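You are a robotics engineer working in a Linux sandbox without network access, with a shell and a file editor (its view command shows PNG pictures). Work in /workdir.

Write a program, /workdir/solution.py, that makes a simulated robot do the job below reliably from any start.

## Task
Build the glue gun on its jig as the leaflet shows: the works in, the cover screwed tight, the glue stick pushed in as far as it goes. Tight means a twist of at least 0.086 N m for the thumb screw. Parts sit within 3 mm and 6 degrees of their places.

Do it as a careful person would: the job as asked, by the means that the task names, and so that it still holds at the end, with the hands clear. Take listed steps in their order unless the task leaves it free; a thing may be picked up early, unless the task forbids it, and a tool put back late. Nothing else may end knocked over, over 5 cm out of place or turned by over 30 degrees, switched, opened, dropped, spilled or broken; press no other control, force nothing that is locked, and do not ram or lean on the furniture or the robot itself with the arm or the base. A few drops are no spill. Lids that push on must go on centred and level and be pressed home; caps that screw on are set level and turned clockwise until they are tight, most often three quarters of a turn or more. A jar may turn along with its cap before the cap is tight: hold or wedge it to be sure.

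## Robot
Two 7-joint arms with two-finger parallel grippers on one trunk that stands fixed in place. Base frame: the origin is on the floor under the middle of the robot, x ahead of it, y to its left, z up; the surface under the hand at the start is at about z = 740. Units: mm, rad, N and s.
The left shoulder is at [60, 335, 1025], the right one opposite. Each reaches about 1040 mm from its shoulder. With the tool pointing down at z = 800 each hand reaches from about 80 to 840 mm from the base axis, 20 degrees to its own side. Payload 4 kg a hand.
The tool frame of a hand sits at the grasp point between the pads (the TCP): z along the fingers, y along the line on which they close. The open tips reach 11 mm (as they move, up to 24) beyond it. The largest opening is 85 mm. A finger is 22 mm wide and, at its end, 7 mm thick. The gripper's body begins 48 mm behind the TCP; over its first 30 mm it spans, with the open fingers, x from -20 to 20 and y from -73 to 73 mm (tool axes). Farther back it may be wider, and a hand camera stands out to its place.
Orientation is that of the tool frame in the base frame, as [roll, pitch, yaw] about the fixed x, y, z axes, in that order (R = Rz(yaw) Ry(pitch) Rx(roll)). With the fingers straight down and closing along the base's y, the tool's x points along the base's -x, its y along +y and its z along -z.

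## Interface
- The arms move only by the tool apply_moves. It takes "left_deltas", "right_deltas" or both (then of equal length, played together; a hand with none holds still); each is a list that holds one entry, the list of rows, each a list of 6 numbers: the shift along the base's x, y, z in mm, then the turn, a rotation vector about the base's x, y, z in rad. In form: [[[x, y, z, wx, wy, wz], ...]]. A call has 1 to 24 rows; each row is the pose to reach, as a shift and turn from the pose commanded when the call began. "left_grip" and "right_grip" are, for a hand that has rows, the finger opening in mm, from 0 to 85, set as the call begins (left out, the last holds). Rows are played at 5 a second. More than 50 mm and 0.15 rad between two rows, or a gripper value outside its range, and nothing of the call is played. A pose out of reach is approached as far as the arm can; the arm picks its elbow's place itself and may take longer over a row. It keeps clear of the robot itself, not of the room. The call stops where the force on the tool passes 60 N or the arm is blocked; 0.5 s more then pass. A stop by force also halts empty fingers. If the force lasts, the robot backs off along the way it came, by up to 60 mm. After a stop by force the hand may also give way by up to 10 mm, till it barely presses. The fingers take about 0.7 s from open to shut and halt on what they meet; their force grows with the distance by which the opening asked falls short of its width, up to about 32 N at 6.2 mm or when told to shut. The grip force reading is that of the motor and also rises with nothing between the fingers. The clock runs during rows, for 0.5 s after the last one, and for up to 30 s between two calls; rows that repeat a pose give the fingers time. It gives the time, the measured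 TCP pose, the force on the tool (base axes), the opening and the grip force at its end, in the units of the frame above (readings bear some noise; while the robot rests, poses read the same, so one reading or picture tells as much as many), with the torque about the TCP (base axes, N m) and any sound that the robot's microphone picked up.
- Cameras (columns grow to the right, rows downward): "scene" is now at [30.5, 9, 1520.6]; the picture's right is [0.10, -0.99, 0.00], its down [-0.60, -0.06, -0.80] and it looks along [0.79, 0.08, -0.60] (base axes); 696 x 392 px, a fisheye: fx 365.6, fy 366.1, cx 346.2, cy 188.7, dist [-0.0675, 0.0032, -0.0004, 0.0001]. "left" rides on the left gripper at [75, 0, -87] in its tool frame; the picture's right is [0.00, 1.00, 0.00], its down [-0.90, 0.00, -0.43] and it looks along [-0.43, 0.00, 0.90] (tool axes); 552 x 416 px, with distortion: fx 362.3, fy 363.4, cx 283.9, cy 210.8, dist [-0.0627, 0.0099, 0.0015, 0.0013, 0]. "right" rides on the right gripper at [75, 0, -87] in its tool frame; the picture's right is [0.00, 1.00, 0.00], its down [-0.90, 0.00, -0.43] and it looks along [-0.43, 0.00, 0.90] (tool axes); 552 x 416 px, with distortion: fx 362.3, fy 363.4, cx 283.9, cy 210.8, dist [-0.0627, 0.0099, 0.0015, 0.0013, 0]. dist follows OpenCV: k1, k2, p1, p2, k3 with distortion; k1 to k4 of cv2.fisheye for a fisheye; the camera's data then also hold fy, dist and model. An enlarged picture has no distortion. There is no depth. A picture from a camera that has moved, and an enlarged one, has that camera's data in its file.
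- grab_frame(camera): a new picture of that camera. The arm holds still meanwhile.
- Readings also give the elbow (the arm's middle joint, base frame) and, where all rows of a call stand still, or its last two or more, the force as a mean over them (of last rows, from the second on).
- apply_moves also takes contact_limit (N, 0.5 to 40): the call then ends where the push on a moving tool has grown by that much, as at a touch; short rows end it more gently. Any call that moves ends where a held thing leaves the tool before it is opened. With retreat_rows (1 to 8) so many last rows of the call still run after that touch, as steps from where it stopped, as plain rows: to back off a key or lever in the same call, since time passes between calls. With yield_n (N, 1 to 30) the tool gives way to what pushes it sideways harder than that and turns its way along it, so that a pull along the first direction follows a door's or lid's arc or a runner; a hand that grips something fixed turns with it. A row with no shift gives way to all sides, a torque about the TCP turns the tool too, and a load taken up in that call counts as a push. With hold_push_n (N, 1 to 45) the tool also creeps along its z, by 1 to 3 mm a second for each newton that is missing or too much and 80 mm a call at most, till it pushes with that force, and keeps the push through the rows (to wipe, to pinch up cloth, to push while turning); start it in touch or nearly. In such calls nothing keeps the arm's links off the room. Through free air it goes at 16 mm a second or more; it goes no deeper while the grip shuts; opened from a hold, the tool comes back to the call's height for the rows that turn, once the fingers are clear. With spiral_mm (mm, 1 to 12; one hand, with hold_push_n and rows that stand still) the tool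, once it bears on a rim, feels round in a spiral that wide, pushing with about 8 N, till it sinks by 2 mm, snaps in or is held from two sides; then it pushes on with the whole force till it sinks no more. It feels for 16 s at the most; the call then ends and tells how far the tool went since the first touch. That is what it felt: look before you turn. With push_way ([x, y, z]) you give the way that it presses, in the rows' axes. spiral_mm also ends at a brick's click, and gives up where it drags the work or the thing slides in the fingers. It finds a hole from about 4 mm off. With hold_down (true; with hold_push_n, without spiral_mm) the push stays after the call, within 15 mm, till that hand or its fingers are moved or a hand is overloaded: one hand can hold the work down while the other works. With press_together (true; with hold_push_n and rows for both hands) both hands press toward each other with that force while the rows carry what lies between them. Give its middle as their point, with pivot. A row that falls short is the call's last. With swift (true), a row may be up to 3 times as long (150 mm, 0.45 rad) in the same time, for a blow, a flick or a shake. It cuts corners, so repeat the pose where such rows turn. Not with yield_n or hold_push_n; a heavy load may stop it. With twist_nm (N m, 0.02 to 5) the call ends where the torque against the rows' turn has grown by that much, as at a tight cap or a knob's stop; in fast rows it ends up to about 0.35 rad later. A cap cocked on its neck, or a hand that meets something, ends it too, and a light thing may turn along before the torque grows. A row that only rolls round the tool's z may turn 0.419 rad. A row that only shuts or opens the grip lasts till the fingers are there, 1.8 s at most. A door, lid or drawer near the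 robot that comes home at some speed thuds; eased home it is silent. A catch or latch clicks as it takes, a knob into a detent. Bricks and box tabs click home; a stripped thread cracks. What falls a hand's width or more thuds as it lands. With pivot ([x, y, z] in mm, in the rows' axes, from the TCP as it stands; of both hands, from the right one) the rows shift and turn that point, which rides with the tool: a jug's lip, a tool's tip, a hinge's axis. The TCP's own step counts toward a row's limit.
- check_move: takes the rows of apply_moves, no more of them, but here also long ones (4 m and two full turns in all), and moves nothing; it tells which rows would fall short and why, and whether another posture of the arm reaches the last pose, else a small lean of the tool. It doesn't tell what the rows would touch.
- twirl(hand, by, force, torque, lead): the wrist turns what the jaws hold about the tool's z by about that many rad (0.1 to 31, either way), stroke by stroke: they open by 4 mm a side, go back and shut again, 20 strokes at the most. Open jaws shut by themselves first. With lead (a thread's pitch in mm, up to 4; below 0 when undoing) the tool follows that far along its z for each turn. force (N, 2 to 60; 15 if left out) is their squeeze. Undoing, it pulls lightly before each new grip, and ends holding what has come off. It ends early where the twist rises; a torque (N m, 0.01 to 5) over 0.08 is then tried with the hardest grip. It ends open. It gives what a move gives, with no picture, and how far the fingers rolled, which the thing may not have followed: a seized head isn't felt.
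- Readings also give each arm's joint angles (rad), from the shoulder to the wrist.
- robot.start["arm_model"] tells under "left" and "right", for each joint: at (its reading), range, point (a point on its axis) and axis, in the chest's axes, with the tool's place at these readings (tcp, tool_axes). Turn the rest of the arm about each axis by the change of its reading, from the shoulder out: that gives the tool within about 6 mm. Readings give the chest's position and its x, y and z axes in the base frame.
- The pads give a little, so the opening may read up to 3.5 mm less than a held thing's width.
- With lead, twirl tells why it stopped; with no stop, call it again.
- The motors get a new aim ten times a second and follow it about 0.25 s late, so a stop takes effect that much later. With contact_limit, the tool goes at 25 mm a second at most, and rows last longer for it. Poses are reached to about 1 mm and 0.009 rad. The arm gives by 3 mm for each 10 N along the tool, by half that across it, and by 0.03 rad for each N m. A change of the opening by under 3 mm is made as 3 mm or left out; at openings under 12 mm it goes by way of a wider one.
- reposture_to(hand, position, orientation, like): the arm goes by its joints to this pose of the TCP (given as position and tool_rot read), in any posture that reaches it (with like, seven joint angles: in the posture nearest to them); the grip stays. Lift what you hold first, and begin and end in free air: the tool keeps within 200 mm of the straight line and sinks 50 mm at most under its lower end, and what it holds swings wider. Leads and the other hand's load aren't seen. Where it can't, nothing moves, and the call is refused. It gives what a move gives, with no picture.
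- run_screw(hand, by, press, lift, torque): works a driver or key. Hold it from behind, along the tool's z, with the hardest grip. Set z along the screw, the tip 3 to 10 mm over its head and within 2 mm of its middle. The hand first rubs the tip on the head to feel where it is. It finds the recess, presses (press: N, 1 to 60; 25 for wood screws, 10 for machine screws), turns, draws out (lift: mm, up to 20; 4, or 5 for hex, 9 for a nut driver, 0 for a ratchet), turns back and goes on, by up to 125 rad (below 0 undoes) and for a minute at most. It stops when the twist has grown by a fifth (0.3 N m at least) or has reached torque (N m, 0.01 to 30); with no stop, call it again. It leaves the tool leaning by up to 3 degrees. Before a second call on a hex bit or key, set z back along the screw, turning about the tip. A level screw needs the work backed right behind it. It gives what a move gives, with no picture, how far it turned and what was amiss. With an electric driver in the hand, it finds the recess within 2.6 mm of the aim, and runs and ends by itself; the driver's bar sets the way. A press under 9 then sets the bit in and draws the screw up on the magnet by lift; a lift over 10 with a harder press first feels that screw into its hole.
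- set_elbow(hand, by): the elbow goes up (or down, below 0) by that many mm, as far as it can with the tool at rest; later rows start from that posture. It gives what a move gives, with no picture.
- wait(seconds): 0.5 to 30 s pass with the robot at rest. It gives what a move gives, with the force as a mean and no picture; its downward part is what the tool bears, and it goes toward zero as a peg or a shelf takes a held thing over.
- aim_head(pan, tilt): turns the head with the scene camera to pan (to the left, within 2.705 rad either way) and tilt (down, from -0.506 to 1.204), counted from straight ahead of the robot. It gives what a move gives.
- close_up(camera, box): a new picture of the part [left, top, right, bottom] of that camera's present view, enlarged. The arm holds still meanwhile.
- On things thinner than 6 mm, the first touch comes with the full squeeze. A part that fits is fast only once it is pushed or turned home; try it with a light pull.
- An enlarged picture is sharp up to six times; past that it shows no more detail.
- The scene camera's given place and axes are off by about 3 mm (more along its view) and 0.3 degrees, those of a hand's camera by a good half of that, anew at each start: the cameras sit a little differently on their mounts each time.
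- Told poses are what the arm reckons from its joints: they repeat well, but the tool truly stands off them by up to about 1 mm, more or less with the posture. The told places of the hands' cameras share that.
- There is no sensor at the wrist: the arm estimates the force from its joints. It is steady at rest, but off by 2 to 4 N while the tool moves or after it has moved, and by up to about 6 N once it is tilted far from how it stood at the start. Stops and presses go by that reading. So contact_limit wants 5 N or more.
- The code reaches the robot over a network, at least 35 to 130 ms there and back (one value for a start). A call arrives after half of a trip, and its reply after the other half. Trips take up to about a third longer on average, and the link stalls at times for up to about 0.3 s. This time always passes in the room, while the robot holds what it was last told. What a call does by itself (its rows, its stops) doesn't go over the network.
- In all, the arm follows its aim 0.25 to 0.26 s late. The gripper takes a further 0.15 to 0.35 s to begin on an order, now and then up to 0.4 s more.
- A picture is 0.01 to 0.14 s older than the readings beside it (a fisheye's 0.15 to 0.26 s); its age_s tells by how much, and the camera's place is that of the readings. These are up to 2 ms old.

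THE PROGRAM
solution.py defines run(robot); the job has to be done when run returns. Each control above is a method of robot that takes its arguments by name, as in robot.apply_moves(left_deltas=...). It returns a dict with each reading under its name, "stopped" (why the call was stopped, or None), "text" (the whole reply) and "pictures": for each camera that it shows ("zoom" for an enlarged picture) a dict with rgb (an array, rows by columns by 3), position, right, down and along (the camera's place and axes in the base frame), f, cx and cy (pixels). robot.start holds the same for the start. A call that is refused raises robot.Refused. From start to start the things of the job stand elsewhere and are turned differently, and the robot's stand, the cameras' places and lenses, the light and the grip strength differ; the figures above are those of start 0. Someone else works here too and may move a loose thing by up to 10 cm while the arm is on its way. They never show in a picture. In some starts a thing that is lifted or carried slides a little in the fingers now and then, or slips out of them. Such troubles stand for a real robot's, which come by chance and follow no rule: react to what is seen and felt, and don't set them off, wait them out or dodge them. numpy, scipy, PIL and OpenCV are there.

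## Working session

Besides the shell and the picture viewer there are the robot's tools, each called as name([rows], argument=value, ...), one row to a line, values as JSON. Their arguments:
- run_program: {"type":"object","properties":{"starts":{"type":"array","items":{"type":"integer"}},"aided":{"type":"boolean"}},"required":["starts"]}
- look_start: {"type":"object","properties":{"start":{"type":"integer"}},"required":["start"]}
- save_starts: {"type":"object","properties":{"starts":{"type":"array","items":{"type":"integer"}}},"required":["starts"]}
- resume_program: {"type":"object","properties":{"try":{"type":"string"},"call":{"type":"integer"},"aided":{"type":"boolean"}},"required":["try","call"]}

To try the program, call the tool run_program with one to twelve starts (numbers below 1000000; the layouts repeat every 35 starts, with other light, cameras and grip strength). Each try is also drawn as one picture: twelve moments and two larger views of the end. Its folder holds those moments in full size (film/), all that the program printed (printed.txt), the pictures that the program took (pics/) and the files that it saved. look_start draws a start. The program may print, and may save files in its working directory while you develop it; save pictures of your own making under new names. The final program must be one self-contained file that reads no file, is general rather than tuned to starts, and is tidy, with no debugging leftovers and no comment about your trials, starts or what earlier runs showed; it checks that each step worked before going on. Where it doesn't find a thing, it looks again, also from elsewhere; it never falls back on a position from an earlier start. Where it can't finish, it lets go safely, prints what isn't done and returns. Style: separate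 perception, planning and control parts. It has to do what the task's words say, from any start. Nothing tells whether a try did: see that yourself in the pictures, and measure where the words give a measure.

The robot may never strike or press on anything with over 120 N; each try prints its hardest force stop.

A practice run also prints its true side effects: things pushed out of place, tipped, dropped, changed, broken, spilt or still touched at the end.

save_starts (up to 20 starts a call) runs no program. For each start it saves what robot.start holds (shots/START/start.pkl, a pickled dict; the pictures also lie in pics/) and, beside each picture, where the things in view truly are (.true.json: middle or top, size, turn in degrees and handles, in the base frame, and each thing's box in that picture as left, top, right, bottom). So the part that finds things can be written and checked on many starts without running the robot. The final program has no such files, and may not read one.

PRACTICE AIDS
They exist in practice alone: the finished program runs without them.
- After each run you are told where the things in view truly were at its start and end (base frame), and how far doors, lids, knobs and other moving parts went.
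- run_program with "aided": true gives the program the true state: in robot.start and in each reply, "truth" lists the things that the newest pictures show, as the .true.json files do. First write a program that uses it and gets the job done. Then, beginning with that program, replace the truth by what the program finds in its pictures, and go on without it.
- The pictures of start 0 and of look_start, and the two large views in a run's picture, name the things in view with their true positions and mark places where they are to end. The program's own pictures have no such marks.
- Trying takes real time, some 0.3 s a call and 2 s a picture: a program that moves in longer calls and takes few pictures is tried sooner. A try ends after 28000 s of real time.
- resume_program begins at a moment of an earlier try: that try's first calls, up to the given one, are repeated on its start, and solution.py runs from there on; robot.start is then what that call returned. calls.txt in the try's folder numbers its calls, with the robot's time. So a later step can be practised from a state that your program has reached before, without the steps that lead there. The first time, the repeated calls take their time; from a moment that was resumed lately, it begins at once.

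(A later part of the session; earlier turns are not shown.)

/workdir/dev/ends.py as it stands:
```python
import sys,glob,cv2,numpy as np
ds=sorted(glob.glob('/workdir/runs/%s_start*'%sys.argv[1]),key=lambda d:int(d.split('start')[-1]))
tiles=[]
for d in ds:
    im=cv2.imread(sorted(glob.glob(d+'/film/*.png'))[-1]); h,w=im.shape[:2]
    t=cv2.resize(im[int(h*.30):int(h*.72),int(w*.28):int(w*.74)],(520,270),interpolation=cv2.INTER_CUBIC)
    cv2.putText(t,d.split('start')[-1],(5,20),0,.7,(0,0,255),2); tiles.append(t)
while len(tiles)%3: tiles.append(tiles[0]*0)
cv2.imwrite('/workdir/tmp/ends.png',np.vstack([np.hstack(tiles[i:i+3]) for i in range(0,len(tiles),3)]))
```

run_program(starts=[113,114,115,116,117,118,120,121,122,123,124,126])

```text
start 113: the program ran to its end; ended at 1818 s after 823 calls; force stops 0; side effects: none; picture: runs/056_start113/film.png
truly, at the start (base frame, mm): heater middle [785.0, 241.0, 758.0], turned -132.0 degrees; red stick sleeve middle [640.0, 359.0, 749.0], turned -140.0 degrees; white feed carriage middle [729.0, 223.0, 758.0], turned 32.0 degrees; black stick guide middle [727.0, 164.0, 749.0], turned -18.0 degrees; glue gun trigger middle [563.0, 228.0, 754.0], turned -51.0 degrees; power switch middle [587.0, 307.0, 762.0], turned -180.0 degrees; pilot light module middle [715.0, 298.0, 761.0], turned 64.0 degrees; battery cell middle [536.0, 111.0, 749.0], turned 10.0 degrees; charging module middle [741.0, 354.0, 749.0], turned 0.0 degrees; glue gun cover middle [643.0, -229.0, 755.0], turned -102.0 degrees; long glue stick middle [773.0, -253.0, 763.0], turned -102.0 degrees; thumb screw middle [653.0, -105.0, 748.0], turned 78.0 degrees; thumb screw middle [711.0, -122.0, 748.0], turned 94.0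 degrees; thumb screw middle [557.0, -336.0, 748.0], turned -62.0 degrees; right gun parts board middle [665.0, -230.0, 752.0], turned -102.0 degrees; left gun parts board middle [678.0, 260.0, 748.0], turned -90.0 degrees
truly, at the end (base frame, mm): heater middle [739.0, 100.0, 767.0], turned -89.0 degrees; red stick sleeve middle [739.0, 51.0, 767.0], turned 90.0 degrees; white feed carriage middle [740.0, 20.0, 767.0], turned -90.0 degrees; black stick guide middle [740.0, -30.0, 767.0], turned -89.0 degrees; glue gun trigger middle [687.0, 21.0, 765.0], turned -89.0 degrees; power switch middle [716.0, -23.0, 771.0], turned 90.0 degrees; pilot light module middle [719.0, 0.0, 770.0], turned 1.0 degrees; battery cell middle [667.0, -27.0, 766.0], turned -79.0 degrees; charging module middle [619.0, -36.0, 766.0], turned -79.0 degrees; glue gun cover middle [672.0, 24.0, 774.0], turned -89.0 degrees; thumb screw middle [754.0, -4.0, 779.0], turned 36.0 degrees; thumb screw middle [599.0, -40.0, 779.0], turned 169.0 degrees; thumb screw middle [718.0, 49.0, 779.0], turned -36.0 degrees; denim shorts middle [647.0, 614.0, 773.0], its own corners (two of the hem, then the upper outer ends) [[637.0, 569.0, 741.0], [767.0, 577.0, 741.0], [765.0, 682.0, 746.0], [617.0, 707.0, 742.0]], the middle of its top edge [723.0, 634.0, 741.0], 18% lying open; right gun parts board middle [665.0, -230.0, 752.0], turned -102.0 degrees
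t 1818 calls 823 real 3302 cpu 326 MB 361

start 114: the program ran to its end; ended at 1647 s after 771 calls; force stops 0; side effects: none; picture: runs/056_start114/film.png
truly, at the start (base frame, mm): heater middle [715.0, 143.0, 758.0], turned 106.0 degrees; red stick sleeve middle [765.0, 230.0, 749.0], turned 78.0 degrees; white feed carriage middle [701.0, 82.0, 758.0], turned 65.0 degrees; black stick guide middle [629.0, 174.0, 758.0], turned -78.0 degrees; glue gun trigger middle [561.0, 87.0, 756.0], turned 10.0 degrees; power switch middle [696.0, 239.0, 762.0], turned 128.0 degrees; pilot light module middle [700.0, 210.0, 761.0], turned -90.0 degrees; battery cell middle [485.0, 103.0, 749.0], turned -54.0 degrees; charging module middle [533.0, 258.0, 745.0], turned -4.0 degrees; glue gun cover middle [616.0, -328.0, 755.0], turned -90.0 degrees; long glue stick middle [749.0, -325.0, 763.0], turned -90.0 degrees; thumb screw middle [561.0, -209.0, 748.0], turned 67.0 degrees; thumb screw middle [696.0, -214.0, 748.0], turned -152.0 degrees; thumb screw middle [483.0, -375.0, 748.0], turned 28.0 degrees; left gun parts board middle [628.0, 160.0, 748.0], turned -90.0 degrees; denim shorts middle [597.0, 514.0, 773.0], its own corners (two of the hem, then the upper outer ends) [[587.0, 468.0, 741.0], [717.0, 477.0, 741.0], [715.0, 582.0, 746.0], [567.0, 607.0, 742.0]], the middle of its top edge [673.0, 534.0, 741.0], 18% lying open
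truly, at the end (base frame, mm): heater middle [689.0, 1.0, 767.0], turned -89.0 degrees; red stick sleeve middle [690.0, -49.0, 767.0], turned -89.0 degrees; white feed carriage middle [690.0, -80.0, 767.0], turned 91.0 degrees; black stick guide middle [690.0, -130.0, 767.0], turned -90.0 degrees; glue gun trigger middle [638.0, -79.0, 765.0], turned -88.0 degrees; power switch middle [667.0, -124.0, 771.0], turned 90.0 degrees; pilot light module middle [670.0, -100.0, 770.0], turned -179.0 degrees; battery cell middle [617.0, -127.0, 766.0], turned -79.0 degrees; charging module middle [569.0, -136.0, 766.0], turned -79.0 degrees; glue gun cover middle [623.0, -77.0, 774.0], turned -89.0 degrees; thumb screw middle [704.0, -104.0, 779.0], turned 110.0 degrees; thumb screw middle [668.0, -50.0, 779.0], turned 92.0 degrees; denim shorts middle [597.0, 514.0, 773.0], its own corners (two of the hem, then the upper outer ends) [[587.0, 468.0, 741.0], [717.0, 477.0, 741.0], [715.0, 582.0, 746.0], [567.0, 607.0, 742.0]], the middle of its top edge [673.0, 534.0, 741.0], 18% lying open; right gun parts board middle [638.0, -325.0, 752.0], turned -90.0 degrees; left gun parts board middle [628.0, 160.0, 748.0], turned -90.0 degrees
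t 1647 calls 771 real 2853 cpu 361 MB 367

start 115: the program ran to its end; ended at 1821 s after 861 calls; force stops 0; side effects: none; picture: runs/056_start115/film.png
truly, at the start (base frame, mm): heater middle [754.0, 194.0, 758.0], turned -144.0 degrees; red stick sleeve middle [768.0, 361.0, 749.0], turned 166.0 degrees; white feed carriage middle [767.0, 279.0, 758.0], turned 172.0 degrees; black stick guide middle [646.0, 192.0, 758.0], turned 20.0 degrees; glue gun trigger middle [594.0, 192.0, 756.0], turned -4.0 degrees; power switch middle [627.0, 394.0, 754.0], turned 116.0 degrees; pilot light module middle [702.0, 315.0, 761.0], turned -159.0 degrees; battery cell middle [623.0, 261.0, 757.0], turned -90.0 degrees; charging module middle [625.0, 309.0, 757.0], turned 167.0 degrees; glue gun cover middle [666.0, -228.0, 755.0], turned -90.0 degrees; long glue stick middle [799.0, -225.0, 763.0], turned -90.0 degrees; thumb screw middle [702.0, -118.0, 748.0], turned -24.0 degrees; thumb screw middle [593.0, -195.0, 761.0], turned -90.0 degrees; thumb screw middle [503.0, -237.0, 748.0], turned 62.0 degrees; left gun parts board middle [678.0, 260.0, 748.0], turned -90.0 degrees; right gun parts board middle [688.0, -225.0, 752.0], turned -90.0 degrees
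truly, at the end (base frame, mm): heater middle [739.0, 101.0, 767.0], turned -89.0 degrees; red stick sleeve middle [740.0, 51.0, 767.0], turned -89.0 degrees; white feed carriage middle [740.0, 20.0, 767.0], turned 92.0 degrees; black stick guide middle [740.0, -30.0, 767.0], turned 90.0 degrees; glue gun trigger middle [687.0, 22.0, 765.0], turned -89.0 degrees; power switch middle [716.0, -23.0, 771.0], turned 91.0 degrees; pilot light module middle [719.0, 0.0, 770.0], turned -179.0 degrees; battery cell middle [667.0, -27.0, 766.0], turned 101.0 degrees; charging module middle [619.0, -36.0, 766.0], turned -79.0 degrees; glue gun cover middle [672.0, 24.0, 774.0], turned -89.0 degrees; long glue stick middle [740.0, -9.0, 767.0], turned -91.0 degrees; thumb screw middle [754.0, -4.0, 779.0], turned -11.0 degrees; thumb screw middle [718.0, 50.0, 779.0], turned 147.0 degrees; denim shorts middle [647.0, 614.0, 773.0], its own corners (two of the hem, then the upper outer ends) [[637.0, 569.0, 741.0], [767.0, 577.0, 741.0], [765.0, 682.0, 746.0], [617.0, 707.0, 742.0]], the middle of its top edge [723.0, 634.0, 741.0], 18% lying open
t 1821 calls 861 real 3128 cpu 405 MB 423

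start 116: the program ran to its end; ended at 1628 s after 761 calls; force stops 0; side effects: none; picture: runs/056_start116/film.png
truly, at the start (base frame, mm): heater middle [734.0, 235.0, 758.0], turned -116.0 degrees; red stick sleeve middle [730.0, 317.0, 758.0], turned -5.0 degrees; white feed carriage middle [652.0, 283.0, 758.0], turned 9.0 degrees; black stick guide middle [637.0, 191.0, 758.0], turned -135.0 degrees; glue gun trigger middle [469.0, 121.0, 748.0], turned -31.0 degrees; power switch middle [490.0, 294.0, 746.0], turned 91.0 degrees; pilot light module middle [591.0, 358.0, 745.0], turned -26.0 degrees; battery cell middle [573.0, 261.0, 757.0], turned -90.0 degrees; charging module middle [585.0, 310.0, 757.0], turned -152.0 degrees; glue gun cover middle [611.0, -229.0, 755.0], turned -87.0 degrees; long glue stick middle [743.0, -218.0, 763.0], turned -87.0 degrees; thumb screw middle [533.0, -155.0, 761.0], turned -87.0 degrees; thumb screw middle [649.0, -113.0, 748.0], turned -16.0 degrees; thumb screw middle [539.0, -245.0, 761.0], turned -87.0 degrees; left gun parts board middle [628.0, 260.0, 748.0], turned -90.0 degrees; right gun parts board middle [633.0, -224.0, 752.0], turned -87.0 degrees
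truly, at the end (base frame, mm): heater middle [689.0, 100.0, 767.0], turned -90.0 degrees; red stick sleeve middle [690.0, 50.0, 767.0], turned 90.0 degrees; white feed carriage middle [690.0, 19.0, 767.0], turned 90.0 degrees; black stick guide middle [690.0, -31.0, 767.0], turned 90.0 degrees; glue gun trigger middle [637.0, 21.0, 765.0], turned -90.0 degrees; power switch middle [666.0, -24.0, 771.0], turned -90.0 degrees; pilot light module middle [669.0, -1.0, 770.0], turned -90.0 degrees; battery cell middle [617.0, -28.0, 766.0], turned 101.0 degrees; charging module middle [568.0, -36.0, 766.0], turned 101.0 degrees; glue gun cover middle [622.0, 23.0, 774.0], turned -90.0 degrees; thumb screw middle [668.0, 49.0, 779.0], turned 55.0 degrees; thumb screw middle [703.0, -5.0, 779.0], turned -88.0 degrees; denim shorts middle [597.0, 614.0, 773.0], its own corners (two of the hem, then the upper outer ends) [[587.0, 568.0, 741.0], [717.0, 577.0, 741.0], [715.0, 682.0, 746.0], [567.0, 707.0, 742.0]], the middle of its top edge [673.0, 634.0, 741.0], 18% lying open; right gun parts board middle [632.0, -224.0, 752.0], turned -87.0 degrees; left gun parts board middle [628.0, 260.0, 748.0], turned -90.0 degrees; yellow backdrop cloth middle [632.0, -608.0, 767.0], its own corners [[569.0, -503.0, 741.0], [634.0, -564.0, 741.0], [693.0, -661.0, 769.0], [671.0, -554.0, 757.0]], 18% lying open
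t 1627 calls 761 real 2925 cpu 351 MB 437

start 117: the program ran to its end; ended at 1882 s after 831 calls; force stops 0; side effects: none; picture: runs/056_start117/film.png
truly, at the start (base frame, mm): heater middle [748.0, 262.0, 758.0], turned -110.0 degrees; red stick sleeve middle [646.0, 299.0, 758.0], turned 129.0 degrees; white feed carriage middle [742.0, 183.0, 758.0], turned 166.0 degrees; black stick guide middle [684.0, 160.0, 751.0], turned 12.0 degrees; glue gun trigger middle [601.0, 186.0, 756.0], turned -64.0 degrees; power switch middle [699.0, 370.0, 746.0], turned 173.0 degrees; pilot light module middle [816.0, 262.0, 745.0], turned 85.0 degrees; battery cell middle [522.0, 217.0, 749.0], turned 171.0 degrees; charging module middle [637.0, 353.0, 745.0], turned 27.0 degrees; glue gun cover middle [676.0, -232.0, 755.0], turned -91.0 degrees; long glue stick middle [809.0, -230.0, 763.0], turned -91.0 degrees; thumb screw middle [748.0, -93.0, 748.0], turned -88.0 degrees; thumb screw middle [623.0, -108.0, 748.0], turned 27.0 degrees; thumb screw middle [517.0, -266.0, 748.0], turned 4.0 degrees; left gun parts board middle [678.0, 260.0, 748.0], turned -90.0 degrees; right gun parts board middle [698.0, -228.0, 752.0], turned -91.0 degrees
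truly, at the end (base frame, mm): heater middle [740.0, 101.0, 767.0], turned -89.0 degrees; red stick sleeve middle [740.0, 52.0, 767.0], turned -89.0 degrees; white feed carriage middle [741.0, 20.0, 767.0], turned 91.0 degrees; black stick guide middle [741.0, -30.0, 767.0], turned 90.0 degrees; glue gun trigger middle [688.0, 21.0, 765.0], turned -88.0 degrees; power switch middle [717.0, -23.0, 771.0], turned 91.0 degrees; pilot light module middle [720.0, 0.0, 770.0], turned 91.0 degrees; battery cell middle [667.0, -27.0, 766.0], turned 101.0 degrees; charging module middle [619.0, -36.0, 766.0], turned 102.0 degrees; glue gun cover middle [674.0, 24.0, 774.0], turned -89.0 degrees; thumb screw middle [754.0, -4.0, 779.0], turned -79.0 degrees; thumb screw middle [718.0, 50.0, 779.0], turned 82.0 degrees; denim shorts middle [647.0, 614.0, 773.0], its own corners (two of the hem, then the upper outer ends) [[637.0, 569.0, 741.0], [767.0, 577.0, 741.0], [765.0, 682.0, 746.0], [617.0, 707.0, 742.0]], the middle of its top edge [723.0, 634.0, 741.0], 18% lying open
t 1881 calls 831 real 3245 cpu 335 MB 363

start 118: the program ran to its end; ended at 1537 s after 728 calls; force stops 0; side effects: none; picture: runs/056_start118/film.png
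truly, at the start (base frame, mm): heater middle [683.0, 193.0, 758.0], turned -95.0 degrees; red stick sleeve middle [710.0, 253.0, 758.0], turned 56.0 degrees; white feed carriage middle [633.0, 221.0, 758.0], turned -95.0 degrees; black stick guide middle [642.0, 120.0, 749.0], turned -169.0 degrees; glue gun trigger middle [555.0, 183.0, 756.0], turned -95.0 degrees; power switch middle [527.0, 279.0, 762.0], turned -19.0 degrees; pilot light module middle [676.0, 289.0, 761.0], turned 64.0 degrees; battery cell middle [491.0, 131.0, 749.0], turned -127.0 degrees; charging module middle [618.0, 260.0, 757.0], turned -87.0 degrees; glue gun cover middle [617.0, -281.0, 755.0], turned -88.0 degrees; long glue stick middle [750.0, -273.0, 763.0], turned -88.0 degrees; thumb screw middle [542.0, -205.0, 761.0], turned -88.0 degrees; thumb screw middle [615.0, -165.0, 748.0], turned -163.0 degrees; thumb screw middle [474.0, -315.0, 748.0], turned -58.0 degrees; left gun parts board middle [611.0, 228.0, 748.0], turned -95.0 degrees; glue gun jig middle [628.0, -20.0, 750.0], turned -90.0 degrees
truly, at the end (base frame, mm): heater middle [689.0, 51.0, 767.0], turned -89.0 degrees; red stick sleeve middle [690.0, 1.0, 767.0], turned 90.0 degrees; white feed carriage middle [690.0, -30.0, 767.0], turned 91.0 degrees; black stick guide middle [690.0, -80.0, 767.0], turned -90.0 degrees; glue gun trigger middle [638.0, -29.0, 765.0], turned -87.0 degrees; power switch middle [667.0, -73.0, 771.0], turned 89.0 degrees; pilot light module middle [669.0, -50.0, 770.0], turned 0.0 degrees; battery cell middle [617.0, -77.0, 766.0], turned 101.0 degrees; charging module middle [570.0, -87.0, 766.0], turned 101.0 degrees; glue gun cover middle [623.0, -27.0, 774.0], turned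 -90.0 degrees; long glue stick middle [690.0, -59.0, 767.0], turned -91.0 degrees; thumb screw middle [704.0, -54.0, 779.0], turned 85.0 degrees; thumb screw middle [668.0, -1.0, 779.0], turned 113.0 degrees; denim shorts middle [597.0, 564.0, 773.0], its own corners (two of the hem, then the upper outer ends) [[587.0, 518.0, 741.0], [717.0, 527.0, 741.0], [715.0, 632.0, 746.0], [567.0, 657.0, 742.0]], the middle of its top edge [673.0, 584.0, 741.0], 18% lying open; left gun parts board middle [611.0, 228.0, 748.0], turned -95.0 degrees; right gun parts board middle [639.0, -277.0, 752.0], turned -88.0 degrees
t 1537 calls 728 real 2738 cpu 311 MB 366

start 120: the program ran to its end; ended at 1627 s after 758 calls; force stops 0; side effects: none; picture: runs/056_start120/film.png
truly, at the start (base frame, mm): heater middle [733.0, 188.0, 758.0], turned -138.0 degrees; red stick sleeve middle [629.0, 208.0, 758.0], turned -22.0 degrees; white feed carriage middle [721.0, 60.0, 748.0], turned 56.0 degrees; black stick guide middle [650.0, 105.0, 758.0], turned -90.0 degrees; glue gun trigger middle [515.0, 127.0, 754.0], turned -58.0 degrees; power switch middle [523.0, 228.0, 762.0], turned 101.0 degrees; pilot light module middle [574.0, 213.0, 761.0], turned -120.0 degrees; battery cell middle [466.0, 58.0, 749.0], turned -121.0 degrees; charging module middle [675.0, 256.0, 750.0], turned 101.0 degrees; glue gun cover middle [616.0, -329.0, 755.0], turned -90.0 degrees; long glue stick middle [749.0, -325.0, 763.0], turned -90.0 degrees; thumb screw middle [585.0, -214.0, 751.0], turned -95.0 degrees; thumb screw middle [704.0, -202.0, 751.0], turned 49.0 degrees; thumb screw middle [472.0, -342.0, 748.0], turned 83.0 degrees; left gun parts board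 middle [628.0, 160.0, 748.0], turned -90.0 degrees; glue gun housing middle [623.0, -78.0, 765.0], turned -90.0 degrees
truly, at the end (base frame, mm): heater middle [690.0, 0.0, 767.0], turned -90.0 degrees; red stick sleeve middle [690.0, -49.0, 767.0], turned -90.0 degrees; white feed carriage middle [690.0, -81.0, 767.0], turned 89.0 degrees; black stick guide middle [690.0, -131.0, 767.0], turned -90.0 degrees; glue gun trigger middle [637.0, -79.0, 765.0], turned -89.0 degrees; power switch middle [666.0, -124.0, 771.0], turned -90.0 degrees; pilot light module middle [669.0, -100.0, 770.0], turned -180.0 degrees; battery cell middle [617.0, -128.0, 766.0], turned 101.0 degrees; charging module middle [569.0, -136.0, 766.0], turned -79.0 degrees; glue gun cover middle [623.0, -77.0, 774.0], turned -90.0 degrees; thumb screw middle [668.0, -51.0, 779.0], turned -72.0 degrees; thumb screw middle [703.0, -105.0, 779.0], turned 85.0 degrees; denim shorts middle [597.0, 514.0, 773.0], its own corners (two of the hem, then the upper outer ends) [[587.0, 468.0, 741.0], [717.0, 477.0, 741.0], [715.0, 582.0, 746.0], [567.0, 607.0, 742.0]], the middle of its top edge [673.0, 534.0, 741.0], 18% lying open; right gun parts board middle [638.0, -325.0, 752.0], turned -90.0 degrees; left gun parts board middle [628.0, 160.0, 748.0], turned -90.0 degrees
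t 1626 calls 758 real 2746 cpu 315 MB 370

start 121: the program ran to its end; ended at 1628 s after 723 calls; force stops 0; side effects: none; picture: runs/056_start121/film.png
truly, at the start (base frame, mm): heater middle [753.0, 132.0, 758.0], turned -90.0 degrees; red stick sleeve middle [817.0, 136.0, 749.0], turned 103.0 degrees; white feed carriage middle [717.0, 174.0, 758.0], turned 131.0 degrees; black stick guide middle [715.0, 117.0, 758.0], turned -57.0 degrees; glue gun trigger middle [592.0, 89.0, 756.0], turned 28.0 degrees; power switch middle [721.0, 223.0, 762.0], turned 80.0 degrees; pilot light module middle [747.0, 236.0, 761.0], turned 95.0 degrees; battery cell middle [514.0, 114.0, 749.0], turned -38.0 degrees; charging module middle [584.0, 222.0, 757.0], turned 138.0 degrees; glue gun cover middle [676.0, -329.0, 755.0], turned -91.0 degrees; long glue stick middle [809.0, -327.0, 763.0], turned -91.0 degrees; thumb screw middle [602.0, -210.0, 748.0], turned 106.0 degrees; thumb screw middle [604.0, -295.0, 761.0], turned -91.0 degrees; thumb screw middle [603.0, -340.0, 761.0], turned -91.0 degrees; left gun parts board middle [678.0, 160.0, 748.0], turned -90.0 degrees; right gun parts board middle [698.0, -326.0, 752.0], turned -91.0 degrees
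truly, at the end (base frame, mm): heater middle [739.0, 1.0, 767.0], turned -89.0 degrees; red stick sleeve middle [740.0, -48.0, 767.0], turned 91.0 degrees; white feed carriage middle [741.0, -80.0, 767.0], turned 90.0 degrees; black stick guide middle [740.0, -130.0, 767.0], turned -90.0 degrees; glue gun trigger middle [687.0, -77.0, 765.0], turned -93.0 degrees; power switch middle [717.0, -123.0, 771.0], turned 91.0 degrees; pilot light module middle [719.0, -100.0, 770.0], turned 91.0 degrees; battery cell middle [667.0, -127.0, 766.0], turned 101.0 degrees; charging module middle [620.0, -136.0, 766.0], turned 101.0 degrees; glue gun cover middle [673.0, -77.0, 774.0], turned -90.0 degrees; long glue stick middle [740.0, -109.0, 767.0], turned -90.0 degrees; thumb screw middle [754.0, -104.0, 779.0], turned 83.0 degrees; thumb screw middle [718.0, -50.0, 779.0], turned 158.0 degrees; denim shorts middle [647.0, 514.0, 773.0], its own corners (two of the hem, then the upper outer ends) [[637.0, 469.0, 741.0], [767.0, 477.0, 741.0], [765.0, 582.0, 746.0], [617.0, 607.0, 742.0]], the middle of its top edge [723.0, 534.0, 741.0], 18% lying open; right gun parts board middle [698.0, -326.0, 752.0], turned -91.0 degrees
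t 1627 calls 723 real 2859 cpu 300 MB 344

start 122: the program ran to its end; ended at 1740 s after 788 calls; force stops 0; side effects: none; picture: runs/056_start122/film.png
truly, at the start (base frame, mm): heater middle [739.0, 136.0, 758.0], turned 160.0 degrees; red stick sleeve middle [497.0, 251.0, 749.0], turned -90.0 degrees; white feed carriage middle [642.0, 173.0, 758.0], turned -173.0 degrees; black stick guide middle [664.0, 117.0, 750.0], turned -169.0 degrees; glue gun trigger middle [568.0, 148.0, 756.0], turned 137.0 degrees; power switch middle [756.0, 297.0, 746.0], turned 127.0 degrees; pilot light module middle [606.0, 315.0, 745.0], turned 24.0 degrees; battery cell middle [573.0, 211.0, 757.0], turned -90.0 degrees; charging module middle [671.0, 243.0, 757.0], turned 155.0 degrees; glue gun cover middle [616.0, -279.0, 755.0], turned -90.0 degrees; long glue stick middle [749.0, -275.0, 763.0], turned -90.0 degrees; thumb screw middle [543.0, -200.0, 761.0], turned -90.0 degrees; thumb screw middle [558.0, -160.0, 748.0], turned -165.0 degrees; thumb screw middle [458.0, -385.0, 748.0], turned -153.0 degrees; right gun parts board middle [638.0, -275.0, 752.0], turned -90.0 degrees; glue gun housing middle [623.0, -28.0, 765.0], turned -90.0 degrees
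truly, at the end (base frame, mm): heater middle [690.0, 50.0, 767.0], turned -89.0 degrees; red stick sleeve middle [690.0, 0.0, 767.0], turned 91.0 degrees; white feed carriage middle [690.0, -31.0, 767.0], turned -89.0 degrees; black stick guide middle [690.0, -81.0, 767.0], turned 90.0 degrees; glue gun trigger middle [637.0, -28.0, 765.0], turned -90.0 degrees; power switch middle [666.0, -74.0, 771.0], turned 91.0 degrees; pilot light module middle [669.0, -51.0, 770.0], turned -179.0 degrees; battery cell middle [617.0, -78.0, 766.0], turned 101.0 degrees; charging module middle [569.0, -86.0, 766.0], turned -79.0 degrees; glue gun cover middle [623.0, -27.0, 774.0], turned -89.0 degrees; thumb screw middle [704.0, -55.0, 779.0], turned 50.0 degrees; thumb screw middle [668.0, -1.0, 779.0], turned 90.0 degrees; denim shorts middle [597.0, 564.0, 773.0], its own corners (two of the hem, then the upper outer ends) [[587.0, 518.0, 741.0], [717.0, 527.0, 741.0], [715.0, 632.0, 746.0], [567.0, 657.0, 742.0]], the middle of its top edge [673.0, 584.0, 741.0], 18% lying open; right gun parts board middle [638.0, -275.0, 752.0], turned -90.0 degrees; left gun parts board middle [628.0, 210.0, 748.0], turned -90.0 degrees; yellow backdrop cloth middle [632.0, -658.0, 767.0], its own corners [[569.0, -553.0, 741.0], [634.0, -614.0, 741.0], [693.0, -711.0, 769.0], [671.0, -604.0, 757.0]], 18% lying open
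t 1739 calls 788 real 3007 cpu 377 MB 431

start 123: the program ran to its end; ended at 1709 s after 814 calls; force stops 0; side effects: none; picture: runs/056_start123/film.png
truly, at the start (base frame, mm): heater middle [707.0, 182.0, 758.0], turned -86.0 degrees; red stick sleeve middle [669.0, 262.0, 758.0], turned 85.0 degrees; white feed carriage middle [631.0, 220.0, 758.0], turned -30.0 degrees; black stick guide middle [656.0, 152.0, 758.0], turned -86.0 degrees; glue gun trigger middle [552.0, 159.0, 756.0], turned 128.0 degrees; power switch middle [769.0, 199.0, 746.0], turned 92.0 degrees; pilot light module middle [610.0, 282.0, 761.0], turned 89.0 degrees; battery cell middle [466.0, 154.0, 749.0], turned -59.0 degrees; charging module middle [523.0, 267.0, 757.0], turned 89.0 degrees; glue gun cover middle [616.0, -279.0, 755.0], turned -90.0 degrees; long glue stick middle [749.0, -275.0, 763.0], turned -90.0 degrees; thumb screw middle [543.0, -200.0, 761.0], turned -90.0 degrees; thumb screw middle [598.0, -149.0, 748.0], turned 29.0 degrees; thumb screw middle [472.0, -318.0, 748.0], turned 109.0 degrees; left gun parts board middle [630.0, 205.0, 748.0], turned -86.0 degrees; right gun parts board middle [638.0, -275.0, 752.0], turned -90.0 degrees
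truly, at the end (base frame, mm): heater middle [689.0, 51.0, 767.0], turned -89.0 degrees; red stick sleeve middle [690.0, 1.0, 767.0], turned 91.0 degrees; white feed carriage middle [690.0, -30.0, 767.0], turned 90.0 degrees; black stick guide middle [690.0, -80.0, 767.0], turned -90.0 degrees; glue gun trigger middle [637.0, -27.0, 765.0], turned -92.0 degrees; power switch middle [666.0, -74.0, 771.0], turned 90.0 degrees; pilot light module middle [669.0, -50.0, 770.0], turned 90.0 degrees; battery cell middle [617.0, -77.0, 766.0], turned -79.0 degrees; charging module middle [569.0, -86.0, 766.0], turned -79.0 degrees; glue gun cover middle [622.0, -26.0, 774.0], turned -89.0 degrees; long glue stick middle [689.0, -59.0, 767.0], turned -91.0 degrees; thumb screw middle [704.0, -54.0, 779.0], turned 93.0 degrees; thumb screw middle [668.0, -1.0, 779.0], turned 105.0 degrees; denim shorts middle [597.0, 564.0, 773.0], its own corners (two of the hem, then the upper outer ends) [[587.0, 518.0, 741.0], [717.0, 527.0, 741.0], [715.0, 632.0, 746.0], [567.0, 657.0, 742.0]], the middle of its top edge [673.0, 584.0, 741.0], 18% lying open; right gun parts board middle [638.0, -275.0, 752.0], turned -90.0 degrees; left gun parts board middle [630.0, 205.0, 748.0], turned -86.0 degrees
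t 1709 calls 814 real 3023 cpu 365 MB 375

start 124: the program ran to its end; ended at 2493 s after 1035 calls; force stops 0; side effects: none; picture: runs/056_start124/film.png
truly, at the start (base frame, mm): heater middle [783.0, 45.0, 758.0], turned 132.0 degrees; red stick sleeve middle [649.0, 213.0, 749.0], turned 66.0 degrees; white feed carriage middle [716.0, 126.0, 758.0], turned 87.0 degrees; black stick guide middle [689.0, 8.0, 751.0], turned 136.0 degrees; glue gun trigger middle [627.0, 12.0, 749.0], turned 3.0 degrees; power switch middle [787.0, 162.0, 762.0], turned -118.0 degrees; pilot light module middle [684.0, 154.0, 761.0], turned 136.0 degrees; battery cell middle [487.0, 135.0, 749.0], turned 145.0 degrees; charging module middle [571.0, 199.0, 753.0], turned -99.0 degrees; glue gun cover middle [666.0, -378.0, 755.0], turned -90.0 degrees; long glue stick middle [799.0, -375.0, 763.0], turned -90.0 degrees; thumb screw middle [593.0, -300.0, 761.0], turned -90.0 degrees; thumb screw middle [593.0, -345.0, 761.0], turned -90.0 degrees; thumb screw middle [537.0, -394.0, 748.0], turned -160.0 degrees; left gun parts board middle [678.0, 110.0, 748.0], turned -90.0 degrees; right gun parts board middle [688.0, -375.0, 752.0], turned -90.0 degrees
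truly, at the end (base frame, mm): heater middle [740.0, -49.0, 767.0], turned -89.0 degrees; red stick sleeve middle [740.0, -99.0, 767.0], turned -89.0 degrees; white feed carriage middle [741.0, -130.0, 767.0], turned 91.0 degrees; black stick guide middle [740.0, -180.0, 767.0], turned -90.0 degrees; glue gun trigger middle [688.0, -129.0, 765.0], turned -88.0 degrees; power switch middle [716.0, -174.0, 771.0], turned 91.0 degrees; pilot light module middle [719.0, -150.0, 770.0], turned 91.0 degrees; battery cell middle [667.0, -176.0, 766.0], turned -79.0 degrees; charging module middle [619.0, -186.0, 766.0], turned 101.0 degrees; glue gun cover middle [674.0, -127.0, 774.0], turned -89.0 degrees; long glue stick middle [740.0, -159.0, 767.0], turned 89.0 degrees; thumb screw middle [754.0, -154.0, 779.0], turned -105.0 degrees; thumb screw middle [718.0, -100.0, 779.0], turned 91.0 degrees; denim shorts middle [647.0, 464.0, 773.0], its own corners (two of the hem, then the upper outer ends) [[637.0, 419.0, 741.0], [767.0, 427.0, 741.0], [765.0, 532.0, 746.0], [617.0, 557.0, 742.0]], the middle of its top edge [723.0, 484.0, 741.0], 18% lying open; right gun parts board middle [688.0, -375.0, 752.0], turned -90.0 degrees
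t 2492 calls 1035 real 3864 cpu 760 MB 433

start 126: the program ran to its end; ended at 1652 s after 777 calls; force stops 0; side effects: none; picture: runs/056_start126/film.png
truly, at the start (base frame, mm): heater middle [753.0, 232.0, 758.0], turned -90.0 degrees; red stick sleeve middle [669.0, 362.0, 749.0], turned 112.0 degrees; white feed carriage middle [682.0, 257.0, 758.0], turned 92.0 degrees; black stick guide middle [720.0, 227.0, 758.0], turned 97.0 degrees; glue gun trigger middle [613.0, 189.0, 756.0], turned 8.0 degrees; power switch middle [720.0, 367.0, 746.0], turned 35.0 degrees; pilot light module middle [643.0, 298.0, 761.0], turned -28.0 degrees; battery cell middle [476.0, 211.0, 749.0], turned -148.0 degrees; charging module middle [761.0, 306.0, 757.0], turned -107.0 degrees; glue gun cover middle [666.0, -228.0, 755.0], turned -90.0 degrees; long glue stick middle [799.0, -225.0, 763.0], turned -90.0 degrees; thumb screw middle [587.0, -107.0, 748.0], turned -78.0 degrees; thumb screw middle [593.0, -195.0, 761.0], turned -90.0 degrees; thumb screw middle [533.0, -247.0, 748.0], turned 43.0 degrees; left gun parts board middle [678.0, 260.0, 748.0], turned -90.0 degrees; glue gun jig middle [678.0, 30.0, 750.0], turned -90.0 degrees
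truly, at the end (base frame, mm): heater middle [740.0, 101.0, 767.0], turned -89.0 degrees; red stick sleeve middle [740.0, 51.0, 767.0], turned 91.0 degrees; white feed carriage middle [740.0, 20.0, 767.0], turned 91.0 degrees; black stick guide middle [740.0, -30.0, 767.0], turned 90.0 degrees; glue gun trigger middle [688.0, 21.0, 765.0], turned -88.0 degrees; power switch middle [717.0, -24.0, 771.0], turned -89.0 degrees; pilot light module middle [720.0, 0.0, 770.0], turned 91.0 degrees; battery cell middle [667.0, -27.0, 766.0], turned 101.0 degrees; charging module middle [619.0, -36.0, 766.0], turned -79.0 degrees; glue gun cover middle [674.0, 23.0, 774.0], turned -90.0 degrees; long glue stick middle [740.0, -9.0, 767.0], turned -91.0 degrees; thumb screw middle [599.0, -40.0, 779.0], turned 165.0 degrees; thumb screw middle [754.0, -4.0, 779.0], turned -56.0 degrees; thumb screw middle [718.0, 50.0, 779.0], turned -176.0 degrees; denim shorts middle [647.0, 614.0, 773.0], its own corners (two of the hem, then the upper outer ends) [[637.0, 569.0, 741.0], [767.0, 577.0, 741.0], [765.0, 682.0, 746.0], [617.0, 707.0, 742.0]], the middle of its top edge [723.0, 634.0, 741.0], 18% lying open
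t 1652 calls 777 real 2984 cpu 293 MB 362
```

```bash
cd /workdir && for d in runs/056_*; do echo "== $d"; cat $d/printed.txt | head -5; grep -E "NOTFOUND|FAILED|LAY|SHORT|NONE|!|TROUBLE|SCOOP|MISSING|error stick" $d/log.txt | cut -c1-150; grep "error trigger" $d/log.txt | tail -1; done; python dev/ends.py 056
```

```text
== runs/056_start113
t 1818 calls 823 real 3302 cpu 326 MB 361
1127 c505  PICK FAILED ((0.64 29.15) (0.25 0.94)) width 12.70 0.00
1781 c809   error stick ([ 0.7 -0.  -0.2] [ 0.   0.1 -0.7]) 
1811 c822   error trigger ([-0.1  0.1 -0.6] [2.9 0.9 2.4]) 
== runs/056_start114
t 1647 calls 771 real 2853 cpu 361 MB 367
 716 c327  PICK FAILED ((0.24 -47.81) (1.60 0.46)) width 50.10 None
1610 c757   error stick ([ 0.6 -0.8 -1.4] [ 0.   0.  -0.7]) 
1641 c770   error trigger ([-0.1  0.  -0.2] [2.8 0.9 1.3]) 
== runs/056_start115
t 1821 calls 861 real 3128 cpu 405 MB 423
 179 c87    ! apply_moves stopped in row 5 (left hand): the held thing left the tool; the commanded pose is now the measured one ()
 182 c89  PICK FAILED ((0.69 79.52) (1.09 0.24)) width 27.00 20.10
 210 c101  LAY DOWN 20.10
 227 c110   measure heater NOTFOUND (0.44 0.32 True) at [450.6  -0.4 750.9] moved [0. 0. 0.] up (0.02 -0.01 -1.00) (n10 n11)
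1119 c506    ! apply_moves stopped in row 13 (left hand): the held thing left the tool; the commanded pose is now the measured one ()
1119 c506   TRAVEL SHORT left [115.5 -53.8  43.8   1.8   3.5  53.5] goal [454.5   4.5 803.1] [530.8 -91.1  50.2  13. ] roll -51.51
1119 c506  LAY DOWN 0.00
1128 c512   measure screw 2 NOTFOUND (0.45 0.38 True) at [569.3 -55.7 760. ] moved [0. 0. 0.] up (-1.00 0.07 0.01) (n94 n95)
1786 c847   error stick ([ 0.3 -0.   0. ] [-0.  -0.  -1.3]) 
1814 c860   error trigger ([-0.1  0.2 -0.3] [2.9 0.9 1.7]) 
== runs/056_start116
t 1627 calls 761 real 2925 cpu 351 MB 437
 182 c97  PICK FAILED ((0.19 -13.66) (0.48 1.03)) width 25.10 20.10
 189 c101   measure guide NOTFOUND (0.25 0.00 True) at [637.1 191.4 758. ] moved [0. 0. 0.] up (0.00 0.00 1.00) (n12 n13)
1593 c747   error stick ([ 0.8  0.  -1.7] [ 0.   0.  -1.6]) 
1622 c760   error trigger ([-0.1  0.3 -0.3] [2.9 0.9 0.6]) 
== runs/056_start117
t 1881 calls 831 real 3245 cpu 335 MB 363
1133 c512  plan screw NONE 16.4s
1133 c512  plan screw NONE 33.2s
1133 c512  SCOOP (right 24.00 15.96)
1178 c519  LAY DOWN 8.80
1843 c816   error stick ([ 0.6 -0.1 -0.3] [ 0.   0.1 -1.6]) 
1875 c830   error trigger ([-0.  -0.  -0.4] [2.9 0.9 2.4]) 
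== runs/056_start118
t 1537 calls 728 real 2738 cpu 311 MB 366
1500 c714   error stick ([ 0.1 -0.  -0.4] [ 0.   0.1 -1.9]) 
1531 c727   error trigger ([-0.   0.  -0.4] [2.9 0.9 2.1]) 
== runs/056_start120
t 1626 calls 758 real 2746 cpu 315 MB 370
1571 c736   error stick ([ 0.5 -0.  -0. ] [ 0.   0.  -2.1]) 
1620 c757   error trigger ([-0.1  0.1 -0.4] [2.9 0.9 2.4]) 
== runs/056_start121
t 1627 calls 723 real 2859 cpu 300 MB 344
1609 c718   error stick ([-0.1 -0.  -0.3] [ 0.   0.1 -0.6]) 
1621 c722   error trigger ([-0.1  0.1 -0.5] [ 2.9  0.8 -2.5]) 
== runs/056_start122
t 1739 calls 788 real 3007 cpu 377 MB 431
 291 c138  PICK FAILED ((0.19 -11.98) (0.19 0.11)) width 22.80 22.10
 297 c142   measure carriage NOTFOUND (0.30 0.28 True) at [641.9 172.6 758. ] moved [0. 0. 0.] up (-0.00 0.00 1.00) (n20 n21)
1702 c774   error stick ([ 0.8 -0.1 -0.5] [ 0.   0.1 -1.9]) 
1732 c787   error trigger ([-0.1 -0.1 -0.5] [2.9 0.8 1.1]) 
== runs/056_start123
t 1709 calls 814 real 3023 cpu 365 MB 375
 398 c203   measure trigger NOTFOUND (0.51 0.31 True) at [551.1 159.1 756.2] moved [0. 0. 0.] up (-0.01 0.05 1.00) (n33 n34)
1652 c791   error stick ([ 0.8 -0.  -0.3] [ 0.   0.1 -1.7]) 
1703 c813   error trigger ([-0.   0.1 -0.5] [ 2.9  0.8 -1.5]) 
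== runs/056_start124
t 2492 calls 1035 real 3864 cpu 760 MB 433
 329 c159    ! apply_moves stopped in row 7 (right hand): the held thing left the tool; the commanded pose is now the measured one ()
 329 c159   TRAVEL SHORT right [-212.1  133.6   23.3    0.5    0.    99.1] goal [ 739.6 -181.6  825.8] [ 704.3 -110.6   81.4   25. ] roll -16.67
 329 c159  LAY DOWN 0.00
 507 c245  LAY DOWN 6.80
 664 c298  PICK FAILED ((0.57 58.73) (0.54 0.65)) width 63.20 0.00
 708 c308    ! apply_moves stopped in row 15 (right hand): the held thing left the tool; the commanded pose is now the measured one ()
 708 c308   TRAVEL SHORT right [ 0.5 -0.8 42.6 -0.3 -3.7 43.6] goal [434.9  12.  800.3] [520.8 -97.8  49.8  24.2] roll -30.48
 708 c308  LAY DOWN 0.00
 746 c318    ! apply_moves stopped in row 1 (right hand): the held thing left the tool; the commanded pose is now the measured one ()
 749 c320  PICK FAILED ((0.59 63.10) (0.53 0.71)) width 63.50 42.50
 791 c330  PICK FAILED ((0.57 59.40) (0.62 0.75)) width 63.50 0.00
 799 c334  SCOOP (right 20.00 4.00)
 825 c339    ! apply_moves stopped in row 4 (right hand): the held thing left the tool; the commanded pose is now the measured one ()
 827 c341  PICK FAILED ((0.55 48.44) (0.85 0.27)) width 24.00 18.50
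 919 c367    ! apply_moves stopped in row 1 (left hand): the held thing left the tool; the commanded pose is now the measured one ()
 923 c369  PICK FAILED ((0.68 83.49) (0.93 0.48)) width 64.00 45.50
 968 c380  PICK FAILED ((0.50 44.53) (1.08 0.57)) width 63.50 0.00
 978 c385  SCOOP (right 20.00 4.00)
1000 c390  LAY DOWN 18.00
1048 c405  PICK FAILED ((0.57 60.03) (0.59 0.73)) width 63.20 0.00
1091 c415  PICK FAILED ((0.58 61.79) (0.86 0.74)) width 64.00 0.00
1177 c444    ! apply_moves stopped in row 10 (right hand): the held thing left the tool; the commanded pose is now the measured one ()
1177 c444   TRAVEL SHORT right [-16.3   6.4  55.8 -25.1 -52.7 -21.4] goal [462.9   0.9 795.3] [674.5 -31.4  95.6   5.2] roll -72.88
1177 c444  LAY DOWN 0.00
1181 c446 TROUBLE the trigger does not get to its place
1202 c456   measure trigger NOTFOUND (0.11 0.00 True) at [450.5  -0.6 758.2] moved [0. 0. 0.] up (0.82 -0.17 0.55) (n75 n76)
2457 c1021   error stick ([-0.5 -1.  -0.9] [ 0.   0.  -1.3]) 
2487 c1034   error trigger ([-0.1 -0.  -0.2] [2.9 0.9 1.2]) 
== runs/056_start126
t 1652 calls 777 real 2984 cpu 293 MB 362
1617 c763   error stick ([-0.2 -0.  -0.2] [ 0.   0.1 -1.4]) 
1645 c776   error trigger ([-0.1 -0.1 -0.5] [2.9 0.9 1.8]) 
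```

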